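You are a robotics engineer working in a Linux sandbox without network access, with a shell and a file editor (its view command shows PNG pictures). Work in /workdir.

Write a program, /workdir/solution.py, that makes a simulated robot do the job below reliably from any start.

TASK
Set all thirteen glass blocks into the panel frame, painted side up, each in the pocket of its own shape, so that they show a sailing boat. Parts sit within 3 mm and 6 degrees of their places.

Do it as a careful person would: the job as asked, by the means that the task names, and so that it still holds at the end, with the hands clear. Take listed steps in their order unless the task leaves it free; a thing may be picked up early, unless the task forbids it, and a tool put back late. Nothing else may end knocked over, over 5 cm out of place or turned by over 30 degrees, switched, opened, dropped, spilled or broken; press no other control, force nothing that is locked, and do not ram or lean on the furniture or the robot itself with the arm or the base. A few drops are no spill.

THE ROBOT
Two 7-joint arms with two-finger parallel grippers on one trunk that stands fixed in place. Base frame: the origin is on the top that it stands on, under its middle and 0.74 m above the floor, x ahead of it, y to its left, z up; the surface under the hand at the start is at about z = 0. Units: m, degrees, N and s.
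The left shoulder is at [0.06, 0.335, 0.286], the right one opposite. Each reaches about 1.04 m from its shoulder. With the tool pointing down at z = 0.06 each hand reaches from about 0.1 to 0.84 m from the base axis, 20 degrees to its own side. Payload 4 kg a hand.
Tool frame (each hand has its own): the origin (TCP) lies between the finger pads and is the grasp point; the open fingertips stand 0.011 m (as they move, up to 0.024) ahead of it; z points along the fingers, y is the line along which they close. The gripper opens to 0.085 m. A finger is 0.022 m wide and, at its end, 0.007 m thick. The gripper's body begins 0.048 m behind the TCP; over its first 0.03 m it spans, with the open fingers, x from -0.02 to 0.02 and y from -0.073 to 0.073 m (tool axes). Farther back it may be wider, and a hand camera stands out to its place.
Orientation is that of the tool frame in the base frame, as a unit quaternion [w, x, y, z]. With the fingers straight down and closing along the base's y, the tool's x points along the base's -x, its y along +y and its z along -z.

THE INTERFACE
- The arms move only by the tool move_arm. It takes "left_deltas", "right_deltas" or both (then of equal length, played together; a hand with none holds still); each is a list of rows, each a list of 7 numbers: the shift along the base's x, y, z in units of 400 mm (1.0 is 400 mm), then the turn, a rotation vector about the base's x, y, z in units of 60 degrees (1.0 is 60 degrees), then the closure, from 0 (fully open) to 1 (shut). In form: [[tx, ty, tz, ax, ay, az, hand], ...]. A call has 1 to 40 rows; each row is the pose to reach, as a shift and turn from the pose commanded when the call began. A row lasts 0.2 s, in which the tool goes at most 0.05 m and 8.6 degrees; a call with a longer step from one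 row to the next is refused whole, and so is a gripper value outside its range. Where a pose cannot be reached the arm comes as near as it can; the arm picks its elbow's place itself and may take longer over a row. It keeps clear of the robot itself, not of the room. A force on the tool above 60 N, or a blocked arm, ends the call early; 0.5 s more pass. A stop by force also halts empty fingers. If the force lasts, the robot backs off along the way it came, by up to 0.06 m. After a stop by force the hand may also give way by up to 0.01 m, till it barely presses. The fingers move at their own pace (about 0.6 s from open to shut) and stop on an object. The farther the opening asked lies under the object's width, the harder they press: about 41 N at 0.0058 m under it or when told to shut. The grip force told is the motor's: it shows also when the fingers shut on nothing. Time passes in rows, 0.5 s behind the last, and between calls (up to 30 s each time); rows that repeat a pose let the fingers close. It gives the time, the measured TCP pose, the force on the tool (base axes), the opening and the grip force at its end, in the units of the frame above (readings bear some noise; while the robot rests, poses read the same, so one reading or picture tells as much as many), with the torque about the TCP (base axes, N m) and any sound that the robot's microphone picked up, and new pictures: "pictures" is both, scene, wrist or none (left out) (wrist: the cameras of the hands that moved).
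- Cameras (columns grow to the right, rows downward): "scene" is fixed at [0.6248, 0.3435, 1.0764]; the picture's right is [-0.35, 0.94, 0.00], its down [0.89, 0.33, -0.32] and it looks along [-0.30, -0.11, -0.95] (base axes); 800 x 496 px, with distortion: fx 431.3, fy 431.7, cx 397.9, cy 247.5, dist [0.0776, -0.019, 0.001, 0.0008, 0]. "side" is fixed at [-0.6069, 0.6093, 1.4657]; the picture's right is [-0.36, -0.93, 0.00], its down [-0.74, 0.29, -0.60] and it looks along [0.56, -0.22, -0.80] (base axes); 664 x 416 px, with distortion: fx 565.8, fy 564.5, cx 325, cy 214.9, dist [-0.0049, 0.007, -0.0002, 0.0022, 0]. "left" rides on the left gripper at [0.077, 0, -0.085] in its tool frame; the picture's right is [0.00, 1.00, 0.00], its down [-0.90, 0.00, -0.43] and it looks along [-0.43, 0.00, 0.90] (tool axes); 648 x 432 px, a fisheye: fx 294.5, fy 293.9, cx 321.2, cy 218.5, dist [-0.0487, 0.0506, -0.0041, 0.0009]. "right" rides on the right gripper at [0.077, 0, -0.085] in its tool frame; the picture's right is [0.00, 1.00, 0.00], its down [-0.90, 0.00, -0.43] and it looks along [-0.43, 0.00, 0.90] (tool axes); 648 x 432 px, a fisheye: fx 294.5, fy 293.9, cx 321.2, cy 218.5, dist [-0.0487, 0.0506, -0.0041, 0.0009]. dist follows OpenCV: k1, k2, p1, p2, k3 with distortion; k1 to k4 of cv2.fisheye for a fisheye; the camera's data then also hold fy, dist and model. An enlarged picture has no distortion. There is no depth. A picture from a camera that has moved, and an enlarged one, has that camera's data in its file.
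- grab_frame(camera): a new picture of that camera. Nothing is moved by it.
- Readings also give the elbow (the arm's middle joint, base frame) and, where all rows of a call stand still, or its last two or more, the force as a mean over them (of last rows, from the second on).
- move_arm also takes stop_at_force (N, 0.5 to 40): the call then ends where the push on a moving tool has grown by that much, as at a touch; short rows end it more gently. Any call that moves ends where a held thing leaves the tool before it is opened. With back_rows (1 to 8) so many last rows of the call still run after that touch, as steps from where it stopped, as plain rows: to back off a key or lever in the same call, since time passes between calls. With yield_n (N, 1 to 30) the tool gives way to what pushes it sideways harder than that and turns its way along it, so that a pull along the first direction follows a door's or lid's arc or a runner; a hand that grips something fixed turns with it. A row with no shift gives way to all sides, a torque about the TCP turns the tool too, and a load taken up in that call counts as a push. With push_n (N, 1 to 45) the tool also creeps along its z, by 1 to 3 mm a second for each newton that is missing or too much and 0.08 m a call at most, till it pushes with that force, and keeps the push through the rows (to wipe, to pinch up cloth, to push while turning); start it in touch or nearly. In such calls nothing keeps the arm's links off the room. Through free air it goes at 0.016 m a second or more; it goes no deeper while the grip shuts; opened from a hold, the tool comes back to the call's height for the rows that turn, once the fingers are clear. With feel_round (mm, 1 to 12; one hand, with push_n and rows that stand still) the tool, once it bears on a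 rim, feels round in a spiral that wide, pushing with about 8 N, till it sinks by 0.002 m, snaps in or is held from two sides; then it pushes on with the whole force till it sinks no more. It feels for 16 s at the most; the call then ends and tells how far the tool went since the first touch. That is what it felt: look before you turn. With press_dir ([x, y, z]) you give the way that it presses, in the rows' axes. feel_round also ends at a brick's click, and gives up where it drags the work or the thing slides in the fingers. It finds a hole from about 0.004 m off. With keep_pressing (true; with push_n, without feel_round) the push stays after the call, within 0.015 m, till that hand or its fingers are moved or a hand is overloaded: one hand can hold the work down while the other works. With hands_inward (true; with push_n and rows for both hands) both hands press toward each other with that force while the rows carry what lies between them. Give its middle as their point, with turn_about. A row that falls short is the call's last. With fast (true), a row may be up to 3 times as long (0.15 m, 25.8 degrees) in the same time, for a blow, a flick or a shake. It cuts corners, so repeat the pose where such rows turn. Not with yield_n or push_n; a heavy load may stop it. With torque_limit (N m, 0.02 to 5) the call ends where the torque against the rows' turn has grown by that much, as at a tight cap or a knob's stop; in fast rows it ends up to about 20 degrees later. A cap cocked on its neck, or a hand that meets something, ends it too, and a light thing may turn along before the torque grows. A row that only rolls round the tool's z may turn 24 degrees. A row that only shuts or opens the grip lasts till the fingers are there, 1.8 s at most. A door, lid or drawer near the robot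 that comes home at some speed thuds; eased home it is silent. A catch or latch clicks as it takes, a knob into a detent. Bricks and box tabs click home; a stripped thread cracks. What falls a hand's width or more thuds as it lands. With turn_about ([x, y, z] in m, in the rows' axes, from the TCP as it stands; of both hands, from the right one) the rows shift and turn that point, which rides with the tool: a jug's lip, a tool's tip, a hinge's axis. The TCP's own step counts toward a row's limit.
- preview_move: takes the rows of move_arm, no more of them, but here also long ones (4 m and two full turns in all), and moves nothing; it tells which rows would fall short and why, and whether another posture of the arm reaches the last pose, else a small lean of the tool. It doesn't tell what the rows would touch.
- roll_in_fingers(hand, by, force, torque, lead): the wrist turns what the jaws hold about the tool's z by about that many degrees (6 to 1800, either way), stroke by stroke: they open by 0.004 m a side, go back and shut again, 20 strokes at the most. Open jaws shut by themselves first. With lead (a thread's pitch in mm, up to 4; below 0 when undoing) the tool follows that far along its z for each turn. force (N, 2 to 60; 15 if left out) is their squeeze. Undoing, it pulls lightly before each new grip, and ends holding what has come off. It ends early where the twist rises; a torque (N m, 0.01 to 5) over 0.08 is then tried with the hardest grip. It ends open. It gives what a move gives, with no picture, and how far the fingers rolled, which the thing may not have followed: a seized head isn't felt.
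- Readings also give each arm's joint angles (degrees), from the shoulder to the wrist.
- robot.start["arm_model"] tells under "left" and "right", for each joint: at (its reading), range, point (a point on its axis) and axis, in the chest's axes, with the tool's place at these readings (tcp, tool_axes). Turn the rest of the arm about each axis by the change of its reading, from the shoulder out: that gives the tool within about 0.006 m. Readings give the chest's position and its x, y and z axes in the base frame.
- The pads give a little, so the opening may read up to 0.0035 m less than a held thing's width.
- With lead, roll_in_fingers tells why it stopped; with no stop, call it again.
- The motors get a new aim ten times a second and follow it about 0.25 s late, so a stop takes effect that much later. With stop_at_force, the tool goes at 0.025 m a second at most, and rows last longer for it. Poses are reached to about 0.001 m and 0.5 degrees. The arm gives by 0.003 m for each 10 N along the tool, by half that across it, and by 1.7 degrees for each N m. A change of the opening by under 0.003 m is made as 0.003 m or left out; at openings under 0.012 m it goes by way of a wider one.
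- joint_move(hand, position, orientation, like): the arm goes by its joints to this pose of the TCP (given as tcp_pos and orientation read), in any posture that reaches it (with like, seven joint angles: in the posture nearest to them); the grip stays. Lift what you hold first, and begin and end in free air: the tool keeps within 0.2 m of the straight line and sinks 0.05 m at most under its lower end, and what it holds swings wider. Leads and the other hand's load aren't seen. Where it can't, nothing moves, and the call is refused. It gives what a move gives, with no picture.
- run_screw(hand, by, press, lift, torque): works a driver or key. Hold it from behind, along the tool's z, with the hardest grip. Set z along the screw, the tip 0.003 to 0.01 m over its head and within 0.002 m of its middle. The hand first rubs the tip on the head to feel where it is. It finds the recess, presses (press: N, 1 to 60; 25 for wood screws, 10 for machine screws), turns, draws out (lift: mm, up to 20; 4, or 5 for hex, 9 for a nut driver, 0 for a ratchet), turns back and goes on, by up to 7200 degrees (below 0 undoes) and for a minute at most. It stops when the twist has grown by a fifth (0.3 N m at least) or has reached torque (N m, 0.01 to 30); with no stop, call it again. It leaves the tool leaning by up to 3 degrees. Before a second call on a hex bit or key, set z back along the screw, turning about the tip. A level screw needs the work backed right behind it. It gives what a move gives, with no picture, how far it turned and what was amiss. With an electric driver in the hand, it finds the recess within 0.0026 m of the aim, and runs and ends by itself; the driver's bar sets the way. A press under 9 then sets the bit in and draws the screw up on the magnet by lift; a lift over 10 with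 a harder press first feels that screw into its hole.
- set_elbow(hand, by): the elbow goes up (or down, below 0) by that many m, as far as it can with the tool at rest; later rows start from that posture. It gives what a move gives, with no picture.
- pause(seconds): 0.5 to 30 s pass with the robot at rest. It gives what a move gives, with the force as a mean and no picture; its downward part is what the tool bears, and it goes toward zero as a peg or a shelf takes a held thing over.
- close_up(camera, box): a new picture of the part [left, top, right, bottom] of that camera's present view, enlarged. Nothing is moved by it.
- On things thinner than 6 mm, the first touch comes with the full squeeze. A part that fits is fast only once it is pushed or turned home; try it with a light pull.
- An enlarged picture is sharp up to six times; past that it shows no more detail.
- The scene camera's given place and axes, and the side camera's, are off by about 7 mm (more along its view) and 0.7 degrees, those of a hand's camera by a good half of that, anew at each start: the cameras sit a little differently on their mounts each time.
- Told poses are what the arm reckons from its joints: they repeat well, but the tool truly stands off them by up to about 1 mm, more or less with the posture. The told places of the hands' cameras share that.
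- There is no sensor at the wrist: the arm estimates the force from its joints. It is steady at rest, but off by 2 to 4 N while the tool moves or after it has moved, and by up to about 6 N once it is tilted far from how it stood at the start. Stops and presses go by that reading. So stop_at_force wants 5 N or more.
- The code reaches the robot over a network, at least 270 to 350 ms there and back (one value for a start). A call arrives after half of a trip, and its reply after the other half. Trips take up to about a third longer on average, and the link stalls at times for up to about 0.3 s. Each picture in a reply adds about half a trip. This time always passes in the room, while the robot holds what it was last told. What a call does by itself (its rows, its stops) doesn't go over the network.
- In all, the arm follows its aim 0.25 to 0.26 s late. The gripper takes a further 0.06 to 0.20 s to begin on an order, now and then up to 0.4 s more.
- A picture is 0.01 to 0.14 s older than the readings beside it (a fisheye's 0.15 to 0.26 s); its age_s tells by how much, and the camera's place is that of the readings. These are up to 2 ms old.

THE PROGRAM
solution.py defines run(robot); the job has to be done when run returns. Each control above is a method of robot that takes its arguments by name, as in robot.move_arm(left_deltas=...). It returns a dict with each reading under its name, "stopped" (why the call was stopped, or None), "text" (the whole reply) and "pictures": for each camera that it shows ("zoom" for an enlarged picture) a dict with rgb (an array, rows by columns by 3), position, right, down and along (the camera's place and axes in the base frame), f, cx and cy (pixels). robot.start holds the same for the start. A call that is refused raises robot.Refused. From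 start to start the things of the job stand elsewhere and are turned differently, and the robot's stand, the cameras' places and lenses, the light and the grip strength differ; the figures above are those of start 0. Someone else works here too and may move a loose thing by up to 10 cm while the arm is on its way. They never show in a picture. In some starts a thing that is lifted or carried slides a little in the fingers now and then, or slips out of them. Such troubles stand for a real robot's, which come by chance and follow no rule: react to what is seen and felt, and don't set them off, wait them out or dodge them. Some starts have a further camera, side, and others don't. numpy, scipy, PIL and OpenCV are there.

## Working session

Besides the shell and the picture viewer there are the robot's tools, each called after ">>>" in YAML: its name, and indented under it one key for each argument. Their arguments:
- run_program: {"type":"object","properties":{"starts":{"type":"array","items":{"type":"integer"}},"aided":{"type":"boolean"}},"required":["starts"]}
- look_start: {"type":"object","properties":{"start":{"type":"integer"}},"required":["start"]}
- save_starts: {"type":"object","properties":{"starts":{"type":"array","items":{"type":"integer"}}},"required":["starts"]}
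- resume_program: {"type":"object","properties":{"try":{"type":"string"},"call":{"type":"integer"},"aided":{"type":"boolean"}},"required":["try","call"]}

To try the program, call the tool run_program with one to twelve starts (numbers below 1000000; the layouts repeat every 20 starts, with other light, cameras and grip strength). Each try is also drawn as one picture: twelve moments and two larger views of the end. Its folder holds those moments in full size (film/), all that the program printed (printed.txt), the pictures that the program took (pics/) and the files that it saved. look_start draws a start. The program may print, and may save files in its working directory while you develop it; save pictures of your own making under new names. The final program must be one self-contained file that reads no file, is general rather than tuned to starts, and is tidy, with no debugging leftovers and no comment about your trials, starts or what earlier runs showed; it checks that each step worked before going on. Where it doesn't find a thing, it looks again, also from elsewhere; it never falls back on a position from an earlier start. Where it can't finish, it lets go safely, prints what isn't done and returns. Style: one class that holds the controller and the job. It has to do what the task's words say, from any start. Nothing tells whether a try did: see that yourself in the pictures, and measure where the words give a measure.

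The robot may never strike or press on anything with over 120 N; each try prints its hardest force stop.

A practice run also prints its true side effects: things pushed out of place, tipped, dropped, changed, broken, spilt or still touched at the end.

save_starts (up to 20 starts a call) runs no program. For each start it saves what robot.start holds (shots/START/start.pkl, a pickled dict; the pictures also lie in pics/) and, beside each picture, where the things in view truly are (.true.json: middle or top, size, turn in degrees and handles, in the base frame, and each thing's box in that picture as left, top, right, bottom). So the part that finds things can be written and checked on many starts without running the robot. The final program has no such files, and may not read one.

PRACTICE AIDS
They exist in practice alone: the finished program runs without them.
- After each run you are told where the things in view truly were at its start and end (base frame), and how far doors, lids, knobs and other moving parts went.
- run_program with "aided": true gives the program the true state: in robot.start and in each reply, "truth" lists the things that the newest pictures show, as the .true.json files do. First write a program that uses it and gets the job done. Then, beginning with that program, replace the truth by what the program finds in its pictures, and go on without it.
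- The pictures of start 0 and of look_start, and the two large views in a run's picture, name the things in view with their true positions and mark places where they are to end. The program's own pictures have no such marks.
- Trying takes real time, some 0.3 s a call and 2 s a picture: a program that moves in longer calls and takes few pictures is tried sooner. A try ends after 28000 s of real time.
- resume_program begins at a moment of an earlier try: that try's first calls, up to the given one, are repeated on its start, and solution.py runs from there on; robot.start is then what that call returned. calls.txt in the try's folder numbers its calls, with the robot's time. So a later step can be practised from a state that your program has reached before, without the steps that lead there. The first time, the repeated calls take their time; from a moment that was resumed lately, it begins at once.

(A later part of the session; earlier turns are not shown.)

View /tmp/a.png

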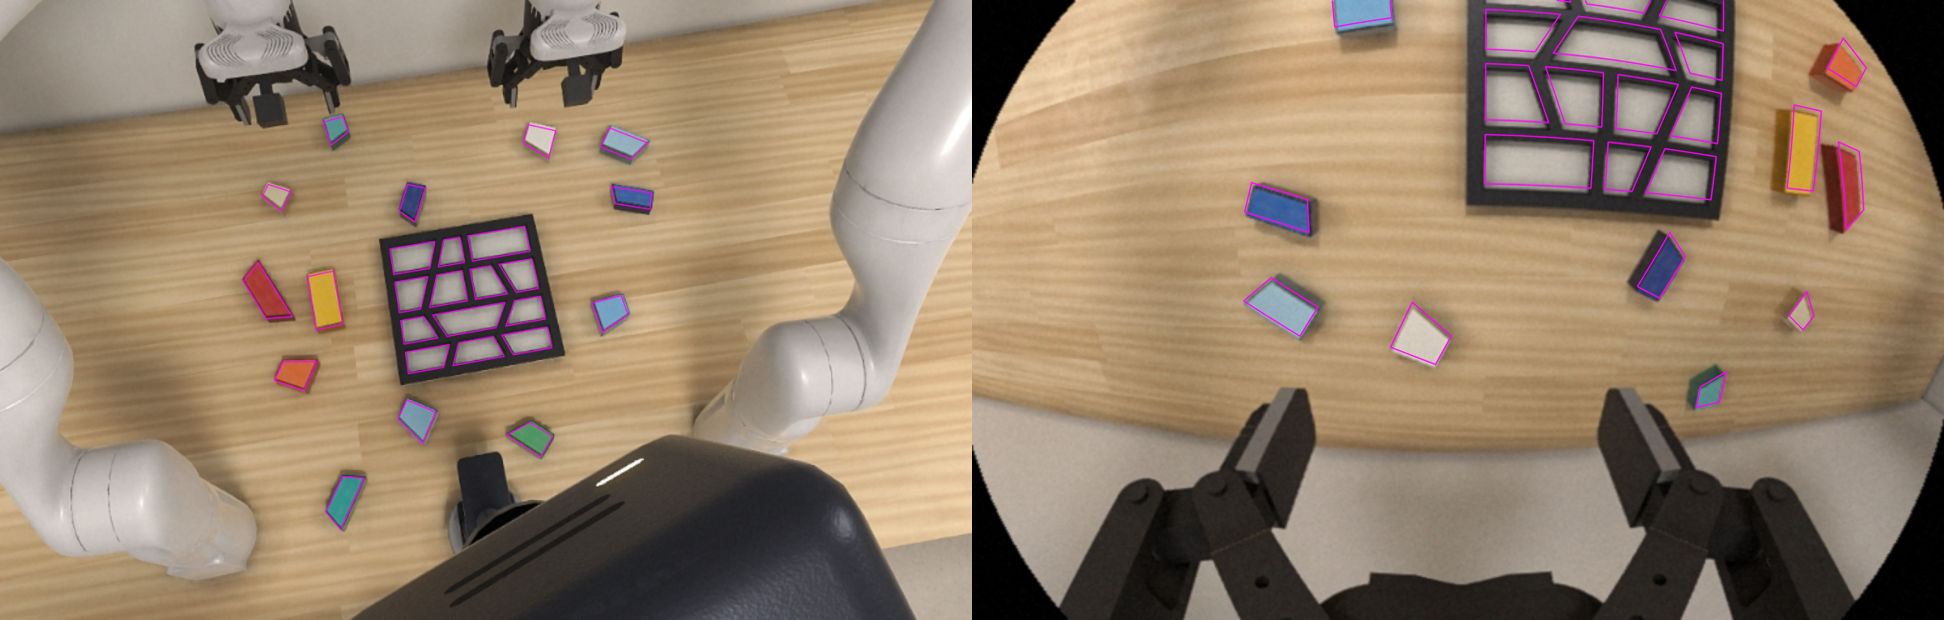

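View /tmp/b.png

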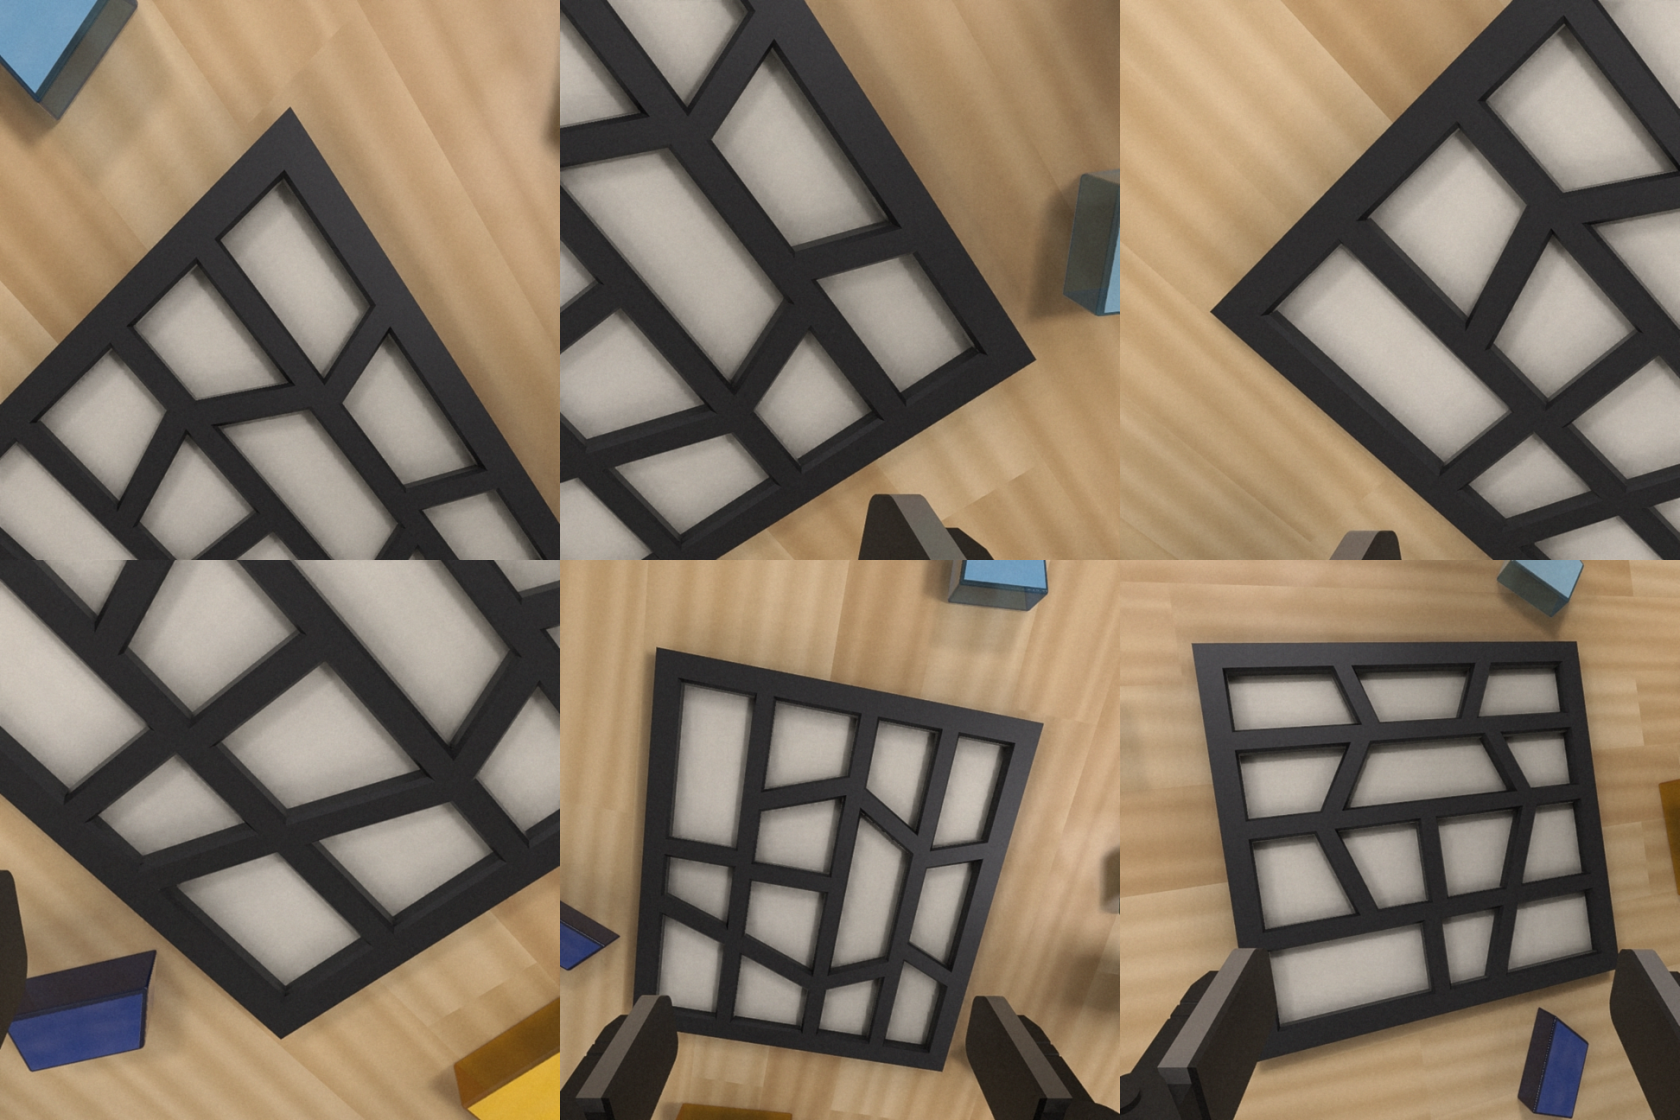

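```bash
cd /workdir/dev; ls -la; cat p0_head.py p1_geo.py p2_cam.py
```

```text
total 144
drwxr-xr-x 2 agent agent  4096 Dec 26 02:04 .
drwxr-xr-x 7 agent agent  4096 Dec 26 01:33 ..
-rw-r--r-- 1 agent agent   840 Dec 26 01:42 ba.npy
-rw-r--r-- 1 agent agent  4783 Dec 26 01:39 ba.py
-rw-r--r-- 1 agent agent   819 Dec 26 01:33 common.py
-rw-r--r-- 1 agent agent 40595 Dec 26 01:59 corr.pkl
-rw-r--r-- 1 agent agent   781 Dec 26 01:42 kin0.py
-rw-r--r-- 1 agent agent  1938 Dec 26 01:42 kin1.py
-rw-r--r-- 1 agent agent  1258 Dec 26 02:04 lib.py
-rw-r--r-- 1 agent agent   546 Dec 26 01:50 p0_head.py
-rw-r--r-- 1 agent agent  5192 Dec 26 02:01 p1_geo.py
-rw-r--r-- 1 agent agent  1803 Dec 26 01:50 p2_cam.py
-rw-r--r-- 1 agent agent  9659 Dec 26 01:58 p3_vis.py
-rw-r--r-- 1 agent agent  2590 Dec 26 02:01 p4_det.py
-rw-r--r-- 1 agent agent  9864 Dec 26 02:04 p5_kin.py
-rw-r--r-- 1 agent agent   671 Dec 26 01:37 show.py
-rw-r--r-- 1 agent agent   879 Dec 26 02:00 t_col.py
-rw-r--r-- 1 agent agent  1434 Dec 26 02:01 t_det.py
-rw-r--r-- 1 agent agent   699 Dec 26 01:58 t_frame.py
-rw-r--r-- 1 agent agent  1559 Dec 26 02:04 t_tab.py
-rw-r--r-- 1 agent agent  2820 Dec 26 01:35 xlib.py
"""Sets thirteen glass blocks into the pockets of a panel frame.

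The cameras are calibrated on the frame itself. Each block is then found, gripped by its two
parallel sides, measured in the hand over its pocket and lowered into it. A block that no arm
can carry straight to its pocket is first moved to a free place on the table.
Poses are 4 x 4 matrices in the base frame; lengths are metres and angles radians.
"""
import itertools
from types import SimpleNamespace

import cv2
import numpy as np
from scipy.spatial.transform import Rotation

# ----------------------------------------------------------------------------- the parts

FRAME_HALF = np.array([0.113, 0.107])
FRAME_TOP = 0.015
POCKET_FLOOR = 0.007
CHAMFER_WIDTH, CHAMFER_DEPTH = 0.0015, 0.002
BLOCK_HEIGHT = 0.022
# Distances from the middle line of a bar of the frame.
POCKET_INSET, BLOCK_INSET, PAINT_INSET = 0.006, 0.0065, 0.0077
# The bars' middle lines in mm: each row's lower and upper y, the lower and upper x of its
# cross bars, and the blocks between them.
PATTERN = (
    (-99, -57, ((-47, -29), (41, 27)), ("navy", "teal", "blue")),
    (-57, -11, ((-43, -63), (33, 59)), ("aqua", "red", "green")),
    (-11, 47, ((-65, -43), (3, 3), (63, 43)), ("left sky", "white", "orange", "right sky")),
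    (47, 99, ((-43, -25), (9, 9)), ("pale blue", "cream", "yellow")),
)
PATTERN_HALF_WIDTH = 105
# Each paint's brightness, warmth and greenness (see `tones`), less those of the wooden table.
PAINTS = {
    "navy": (-0.62, -1.18, -0.23), "teal": (-0.34, -1.19, 0.35), "blue": (-0.41, -1.31, -0.07),
    "aqua": (-0.08, -0.89, 0.18), "red": (-0.61, 0.64, -0.48), "green": (-0.25, -0.61, 0.39),
    "left sky": (0.10, -0.77, 0.01), "white": (0.32, -0.35, -0.05), "orange": (-0.27, 0.73, -0.11),
    "right sky": (-0.01, -0.93, 0.01), "pale blue": (0.14, -0.68, -0.01), "cream": (0.21, -0.18, 0.0),
    "yellow": (-0.17, 0.82, 0.35),
}


# ----------------------------------------------------------------------------- geometry

def pose(position=(0, 0, 0), turn=(0, 0, 0)):
    """The pose with that position and rotation vector."""
    result = np.eye(4)
    result[:3, :3] = cv2.Rodrigues(np.asarray(turn, float))[0]
    result[:3, 3] = position
    return result


def flat_pose(x, y, z, yaw):
    return pose((x, y, z), (0, 0, yaw))


def inverse(a):
    result = np.eye(4)
    result[:3, :3] = a[:3, :3].T
    result[:3, 3] = -a[:3, 3] @ a[:3, :3]
    return result


def apply(a, points):
    return np.asarray(points) @ a[:3, :3].T + a[:3, 3]


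def shifted(a, shift):
    result = a.copy()
    result[:3, 3] += shift
    return result


def turn_of(a):
    return Rotation.from_matrix(a[..., :3, :3]).as_rotvec()


def twist_of(a):
    """Position and rotation vector of a pose, as six numbers."""
    return np.r_[a[:3, 3], turn_of(a)]


def yaw_of(a):
    return np.arctan2(a[1, 0] - a[0, 1], a[0, 0] + a[1, 1])


def tilt_of(a):
    return np.arccos(np.clip(a[2, 2], -1, 1))


def levelled(a, z):
    return flat_pose(a[0, 3], a[1, 3], z, yaw_of(a))


def wrap(angle):
    return (angle + np.pi) % (2 * np.pi) - np.pi


def at_height(points, z):
    return np.column_stack([points, np.full(len(points), z)])


def inward_normals(polygon):
    edges = np.roll(polygon, -1, 0) - polygon
    return np.column_stack([-edges[:, 1], edges[:, 0]]) / np.linalg.norm(edges, axis=1)[:, None]


def inset(polygon, by):
    """A convex, anticlockwise polygon with every side moved inward."""
    after = inward_normals(polygon)
    before = np.roll(after, 1, 0)
    return polygon + by * (before + after) / (1 + (before * after).sum(1))[:, None]


def depth_inside(polygon, points):
    """How far points lie inside a convex, anticlockwise polygon; negative outside."""
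    normals = inward_normals(polygon)
    return (points[..., :2] @ normals.T - (normals * polygon).sum(1)).min(-1)


def outline(polygon, spacing, margin):
    """Points along a polygon's sides, with their inward normals and the numbers of their sides."""
    points, normals, sides = [], [], []
    for side, (a, b, normal) in enumerate(zip(polygon, np.roll(polygon, -1, 0), inward_normals(polygon))):
        length = np.linalg.norm(b - a)
        along = np.linspace(margin, length - margin, max(3, round(length / spacing)))
        points.append(a + along[:, None] / length * (b - a))
        normals.append(np.tile(normal, (len(along), 1)))
        sides.append(np.full(len(along), side))
    return np.vstack(points), np.vstack(normals), np.concatenate(sides)


def prism(polygon, low, high):
    return np.vstack([at_height(polygon, low), at_height(polygon, high)])


def make_shapes():
    """Each block's outlines. Its own frame lies in the middle of its painted top, x along its row."""
    shapes = {}
    for row, (low, high, bars, names) in enumerate(PATTERN):
        bars = [(-PATTERN_HALF_WIDTH,) * 2, *bars, (PATTERN_HALF_WIDTH,) * 2]
        for name, left, right in zip(names, bars, bars[1:]):
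            cell = np.array([(left[0], low), (right[0], low), (right[1], high), (left[1], high)]) / 1000
            body = inset(cell, BLOCK_INSET)
            middle = body.mean(0)
            shapes[name] = SimpleNamespace(
                name=name, row=row, body=body - middle, paint=inset(cell, PAINT_INSET) - middle,
                corners=prism(body - middle, -BLOCK_HEIGHT, 0), width=np.ptp(body[:, 1]),
                radius=np.linalg.norm(body - middle, axis=1).max(), pocket=inset(cell, POCKET_INSET),
                tone=np.array(PAINTS[name]), seat=pose((*middle, POCKET_FLOOR + BLOCK_HEIGHT - FRAME_TOP)))
    return shapes


SHAPES = make_shapes()
# The frame's own frame lies in the middle of its top.
FRAME_OUTLINE = FRAME_HALF * [(-1, -1), (1, -1), (1, 1), (-1, 1)]


# ----------------------------------------------------------------------------- cameras

def told_pose(picture):
    result = np.eye(4)
    axes = np.column_stack([picture["right"], picture["down"], picture["along"]])
    result[:3, :3] = Rotation.from_matrix(axes).as_matrix()
    result[:3, 3] = picture["position"]
    return result


def lens_of(picture):
    return SimpleNamespace(
        focus=np.array([picture["f"], picture.get("fy", picture["f"])]),
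        centre=np.array([picture["cx"], picture["cy"]]), size=np.array(picture["rgb"].shape[1::-1]),
        dist=np.array(picture.get("dist", np.zeros(5)), float), fisheye=picture.get("model") == "fisheye")


def to_pixels(lens, points):
    """Pixels of points given in the camera's frame."""
    x, y, z = np.moveaxis(points, -1, 0)
    k = lens.dist
    if lens.fisheye:
        radius = np.hypot(x, y) + 1e-12
        angle = np.minimum(np.arctan2(radius, z), 1.5)
        square = angle * angle
        scale = angle * (1 + square * (k[0] + square * (k[1] + square * (k[2] + square * k[3])))) / radius
        x, y = x * scale, y * scale
    else:
        z = np.maximum(z, 1e-3)
        x, y = x / z, y / z
        if k.any():
            square = np.minimum(x * x + y * y, 2)
            scale = 1 + square * (k[0] + square * (k[1] + square * k[4]))
            x, y = (x * scale + 2 * k[2] * x * y + k[3] * (square + 2 * x * x),
                    y * scale + 2 * k[3] * x * y + k[2] * (square + 2 * y * y))
    return np.stack([x, y], -1) * lens.focus + lens.centre


def project(view, points):
    return to_pixels(view.lens, apply(inverse(view.pose), points))


def sample(image, pixels):
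    pixels = np.clip(pixels, -100, 5000).astype(np.float32)
    return cv2.remap(image, pixels[..., 0], pixels[..., 1], cv2.INTER_LINEAR)
```

```bash
cd /workdir/dev; cat p3_vis.py p4_det.py
```

```text
# ----------------------------------------------------------------------------- vision

def make_view(picture, correction):
    """A picture with its corrected camera pose, and its colours as logarithms."""
    rgb = np.asarray(picture["rgb"], np.float32)
    view = SimpleNamespace(lens=lens_of(picture), told=told_pose(picture), rgb=rgb, wood=None)
    view.pose = view.told @ correction
    view.log = np.log(cv2.GaussianBlur(rgb, (0, 0), 0.7) + 8)
    view.open = np.ones(rgb.shape[:2], np.uint8)
    if view.lens.fisheye:
        view.open = cv2.erode((rgb.max(2) > 3).astype(np.uint8), np.ones((5, 5), np.uint8))
    return view


def hide(view, corners, margin=3):
    """Marks the part of a view that a convex body covers."""
    local = apply(inverse(view.pose), corners)
    if view.lens.fisheye:
        local = ((local[:, None] + local[None]) / 2).reshape(-1, 3)
    local = local[local[:, 2] > 0.005]
    if len(local) >= 3:
        hull = cv2.convexHull(np.clip(to_pixels(view.lens, local), -9000, 9000).astype(np.int32))
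        cv2.fillConvexPoly(view.open, hull, 0)
        cv2.polylines(view.open, [hull], True, 0, 2 * margin)


def is_open(view, pixels):
    return sample(view.open, np.atleast_2d(pixels)[None] if pixels.ndim < 3 else pixels) > 0


def top_view(view, low, high, z, step):
    """The view's colours as seen from above on a level plane. Rows run along y, columns along x."""
    xs, ys = np.arange(low[0], high[0], step), np.arange(low[1], high[1], step)
    grid = np.stack([*np.meshgrid(xs, ys), np.full((len(ys), len(xs)), z)], -1).astype(np.float32)
    local = apply(inverse(view.pose).astype(np.float32), grid)
    pixels = to_pixels(view.lens, local)
    seen = (local[..., 2] > 0.3 * np.linalg.norm(local, axis=-1)) & (sample(view.open, pixels) > 0)
    seen &= ((pixels > 1) & (pixels < view.lens.size - 2)).all(-1)
    return SimpleNamespace(log=sample(view.log, pixels), seen=seen, low=np.asarray(low), step=step, z=z,
                           grid=grid)


def tones(log):
    """Brightness, warmth and greenness of logarithmic colours."""
    red, green, blue = np.moveaxis(log, -1, 0)
    return np.stack([(red + green + blue) / 3, red - blue, green - (red + blue) / 2], -1)


def wood_tone(view):
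    """The tones of the table in a view, or None where it shows too little of it."""
    colours = tones(view.log[::4, ::4][view.open[::4, ::4] > 0])
    colours = colours[(colours[:, 0] > 4) & (colours[:, 1] > 0.2) & (colours[:, 1] < 1.1)
                      & (np.abs(colours[:, 2] - 0.05) < 0.2)]
    if len(colours) < 300:
        return None
    warm = np.percentile(colours[:, 1], 80)
    return np.median(colours[np.abs(colours[:, 1] - warm) < 0.1], 0)


def fill(image, polygon, value):
    cv2.fillConvexPoly(image, np.round(polygon * 16).astype(np.int32), value, cv2.LINE_8, 4)


def turned(polygon, angle):
    return polygon @ np.array([[np.cos(angle), np.sin(angle)], [-np.sin(angle), np.cos(angle)]])


def best_match(image, top, draw, radius, angles):
    """Where a drawn pattern answers best in a top view: its score and its pose."""
    half = int(radius / top.step) + 2
    padded = cv2.copyMakeBorder(image, half, half, half, half, cv2.BORDER_CONSTANT, value=0)
    best = (-np.inf, None)
    for angle in angles:
        pattern = np.zeros((2 * half + 1,) * 2, np.float32)
        draw(pattern, lambda polygon: turned(polygon, angle) / top.step + half)
        for part in (pattern > 0, pattern < 0):
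            pattern[part] /= np.abs(pattern[part]).sum()
        _, score, _, place = cv2.minMaxLoc(cv2.matchTemplate(padded, pattern, cv2.TM_CCORR))
        if score > best[0]:
            best = (score, flat_pose(*(top.low + np.array(place) * top.step), top.z, angle))
    return best


def search_frame(view, low, high, angles):
    """The frame's rough pose in a view, from its dark lattice, and how well it stands out (0 to 1)."""
    def draw(pattern, place):
        fill(pattern, place(inset(FRAME_OUTLINE, -0.012)), -1)
        fill(pattern, place(inset(FRAME_OUTLINE, 0.002)), 1)
        for shape in SHAPES.values():
            fill(pattern, place(inset(shape.pocket, 0.002)), -1)

    top = top_view(view, low, high, FRAME_TOP, 0.004)
    dark = np.clip((view.wood[0] - 0.45 - tones(top.log)[..., 0]) / 0.4, 0, 1) - 0.5
    return best_match((dark * top.seen).astype(np.float32), top, draw, 0.18, angles)


def find_edges(view, pixels, across, reach, weights):
    """The strongest rise in brightness along each given direction: its offset and its strength."""
    steps = np.arange(-reach - 1.5, reach + 1.6, 0.5)
    along = across[:, ::-1] * [1, -1]
    line = pixels[:, None] + across[:, None] * steps[:, None]
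    profile = sum(sample(view.rgb, line + along[:, None] * side) for side in (-2, -1, 0, 1, 2)) / 5
    profile = cv2.GaussianBlur(np.einsum("ijk,ik->ij", profile, weights), (5, 1), 1.0)
    slope = profile[:, 2:] - profile[:, :-2]
    steps = steps[1:-1]
    rows = np.arange(len(slope))
    peak = (slope * (1 - 0.4 * (steps / steps[-1]) ** 2))[:, 1:-1].argmax(1) + 1
    before, at, after = slope[rows, peak - 1], slope[rows, peak], slope[rows, peak + 1]
    offset = steps[peak] + 0.25 * np.clip((before - after) / np.minimum(before - 2 * at + after, -1e-6), -2, 2)
    return offset, np.where((peak > 1) & (peak < len(steps) - 2), at, 0)


def fit_edges(view, start, edges, spread, reach, contrast, by_colour=False):
    """Refines a thing's pose on edges that get brighter along their normals.

    `edges` gives points, normals and group numbers in the thing's frame for a camera position
    there. `spread` is how far the pose may plausibly lie from `start`, as a twist.
    """
    to_camera, current, spread = inverse(view.pose), start, np.asarray(spread, float)
    fit = SimpleNamespace(pose=start, support=0.0, count=0, error=np.inf, groups={})
    for fraction in (1, 0.7, 0.4, 0.2, 0):
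        relative = to_camera @ current
        points, normals, groups = edges(inverse(relative)[:3, 3])
        pixels, stepped, beside = (to_pixels(view.lens, apply(relative, points + 1e-3 * shift))
                                   for shift in (0, normals, np.cross(normals, (0, 0, 1))))
        across = (beside - pixels)[:, ::-1] * [1, -1]
        across /= np.linalg.norm(across, axis=1)[:, None] + 1e-9
        scale = ((stepped - pixels) * across).sum(1) * 1e3
        across *= np.where(scale < 0, -1, 1)[:, None]
        keep = ((pixels > 4) & (pixels < view.lens.size - 5)).all(1) & is_open(view, pixels)[0]
        if keep.sum() < 12:
            return fit
        points, pixels, across, groups = points[keep], pixels[keep], across[keep], groups[keep]
        window = float(np.clip(fraction * reach * np.median(np.abs(scale[keep])), 2, 40))
        weights = np.ones((len(points), 3))
        if by_colour:
            weights = sample(view.rgb, (pixels + across * (window + 2))[None])[0] ** 2 + 1
        offset, strength = find_edges(view, pixels, across, window, weights / weights.sum(1)[:, None])
        found, clear = pixels + across * offset[:, None], strength > contrast
        tolerance = max(0.5, window / 5)
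        for _ in range(3):
            relative = to_camera @ current
            pixels = to_pixels(view.lens, apply(relative, points))
            miss = ((found - pixels) * across).sum(1)
            nudges = np.concatenate([np.broadcast_to(np.eye(3)[:, None], (3, len(points), 3)),
                                     np.cross(np.eye(3)[:, None], points)]) * 1e-5
            slopes = ((to_pixels(view.lens, apply(relative, points + nudges)) - pixels) * across).sum(-1) * 1e5
            trust = clear / (1 + (miss / tolerance) ** 2) / (2 * tolerance) ** 2
            step = np.linalg.solve((slopes * trust) @ slopes.T + np.diag(spread ** -2),
                                   slopes @ (trust * miss) - twist_of(inverse(start) @ current) / spread ** 2)
            current = current @ pose(step[:3], step[3:])
    good = clear & (np.abs(miss) < 0.9)
    return SimpleNamespace(
        pose=current, support=good.mean(), count=int(good.sum()),
        error=np.sqrt(np.mean(miss[good] ** 2)) if good.any() else np.inf,
        groups={int(group): good[groups == group].mean() for group in np.unique(groups)})


def fit_frame(view, start, spread, reach, filled=()):
    """The frame's pose from the rims of its empty pockets and from its outer edges."""
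    rim = outline(FRAME_OUTLINE, 0.004, 0.006)
    pockets = [outline(shape.pocket, 0.005, 0.005) for name, shape in SHAPES.items() if name not in filled]

    def edges(camera):
        averted = ((camera[:2] - rim[0]) * rim[1]).sum(1) > 0
        parts = [(at_height(rim[0], 0)[averted], at_height(-rim[1], 0)[averted], rim[2][averted])]
        for points, normals, sides in pockets:
            slant = ((camera[:2] - points) * normals).sum(1) / camera[2]
            at_top = slant < -CHAMFER_WIDTH / CHAMFER_DEPTH
            z = np.where(slant > 0, POCKET_FLOOR - FRAME_TOP, np.where(at_top, 0, -CHAMFER_DEPTH))
            points = points - CHAMFER_WIDTH * normals * at_top[:, None]
            parts.append((np.column_stack([points, z]), at_height(normals, 0), sides + 4))
        return tuple(np.concatenate(part) for part in zip(*parts))

    return fit_edges(view, start, edges, spread, reach, contrast=8)


def fit_paint(view, shape, start, spread, reach):
    """A block's pose from the edges of its painted top."""
    points, normals, sides = outline(shape.paint, 0.0015, 0.003)
    edges = at_height(points, 0), at_height(normals, 0), sides
    return fit_edges(view, start, lambda camera: edges, spread, reach, contrast=3, by_colour=True)


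def colour_gap(colours, tone, brightness=0.3):
    """The squared distance of colours from a paint's tone, in units of its usual scatter."""
    strength = np.hypot(tone[1], tone[2])
    spread = np.array([brightness, 0.04 + 0.1 * strength, 0.03 + 0.05 * strength], np.float32)
    return (((colours - tone.astype(np.float32)) / spread) ** 2).sum(-1)


def search_blocks(view, names, low, high, z=BLOCK_HEIGHT, step=0.002):
    """Rough sightings of level painted tops at one height: each a name, a pose and a score (0 to 1)."""
    top = top_view(view, low, high, z, step)
    colours = tones(top.log) - view.wood.astype(np.float32)
    core, sightings = 2 * round(0.007 / step) + 1, []
    for name in names:
        shape = SHAPES[name]
        like = np.exp(-colour_gap(colours, shape.tone) / 8) * top.seen
        wide = 2 * round((shape.radius + 0.02) / step) + 1
        inner = cv2.blur(like, (core, core))
        answer = (inner - cv2.blur(like, (wide, wide))) * (inner > 0.45)
        for _ in range(3):
            _, height, _, place = cv2.minMaxLoc(answer)
            if height < 0.25:
                break
            cv2.circle(answer, place, round(1.5 * shape.radius / step), 0, -1)
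            sightings.append(match_block(top, colours, shape, np.array(place), core // 2))
    return [sighting for sighting in sightings if sighting.score > 0.3]


def match_block(top, colours, shape, place, core):
    """Lays a shape over the patch of even colour around one place of a top view."""
    def around(half):
        first = np.maximum(place - half, 0)
        return first, np.s_[first[1]:place[1] + half + 1, first[0]:place[0] + half + 1]

    def draw(pattern, placed):
        fill(pattern, placed(inset(shape.paint, -0.008)), -1)
        fill(pattern, placed(inset(shape.paint, -0.4 * top.step)), 0)
        fill(pattern, placed(inset(shape.paint, 0.6 * top.step)), 1)

    tone = np.median(colours[around(core)[1]].reshape(-1, 3), 0)
    first, window = around(round((2 * shape.radius + 0.01) / top.step))
    like = np.exp(-colour_gap(colours[window], tone, brightness=0.1) / 12)
    like = ((like - 0.5) * top.seen[window]).astype(np.float32)
    patch = SimpleNamespace(low=top.low + first * top.step, step=top.step, z=top.z)
    radius = shape.radius + 0.01
    _, rough = best_match(like, patch, draw, radius, np.radians(np.arange(0, 360, 7.5)))
    score, found = best_match(like, patch, draw, radius, yaw_of(rough) + np.radians([-5, -2.5, 0, 2.5, 5]))
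    return SimpleNamespace(name=shape.name, pose=found, score=score - 0.02 * colour_gap(tone, shape.tone))
```

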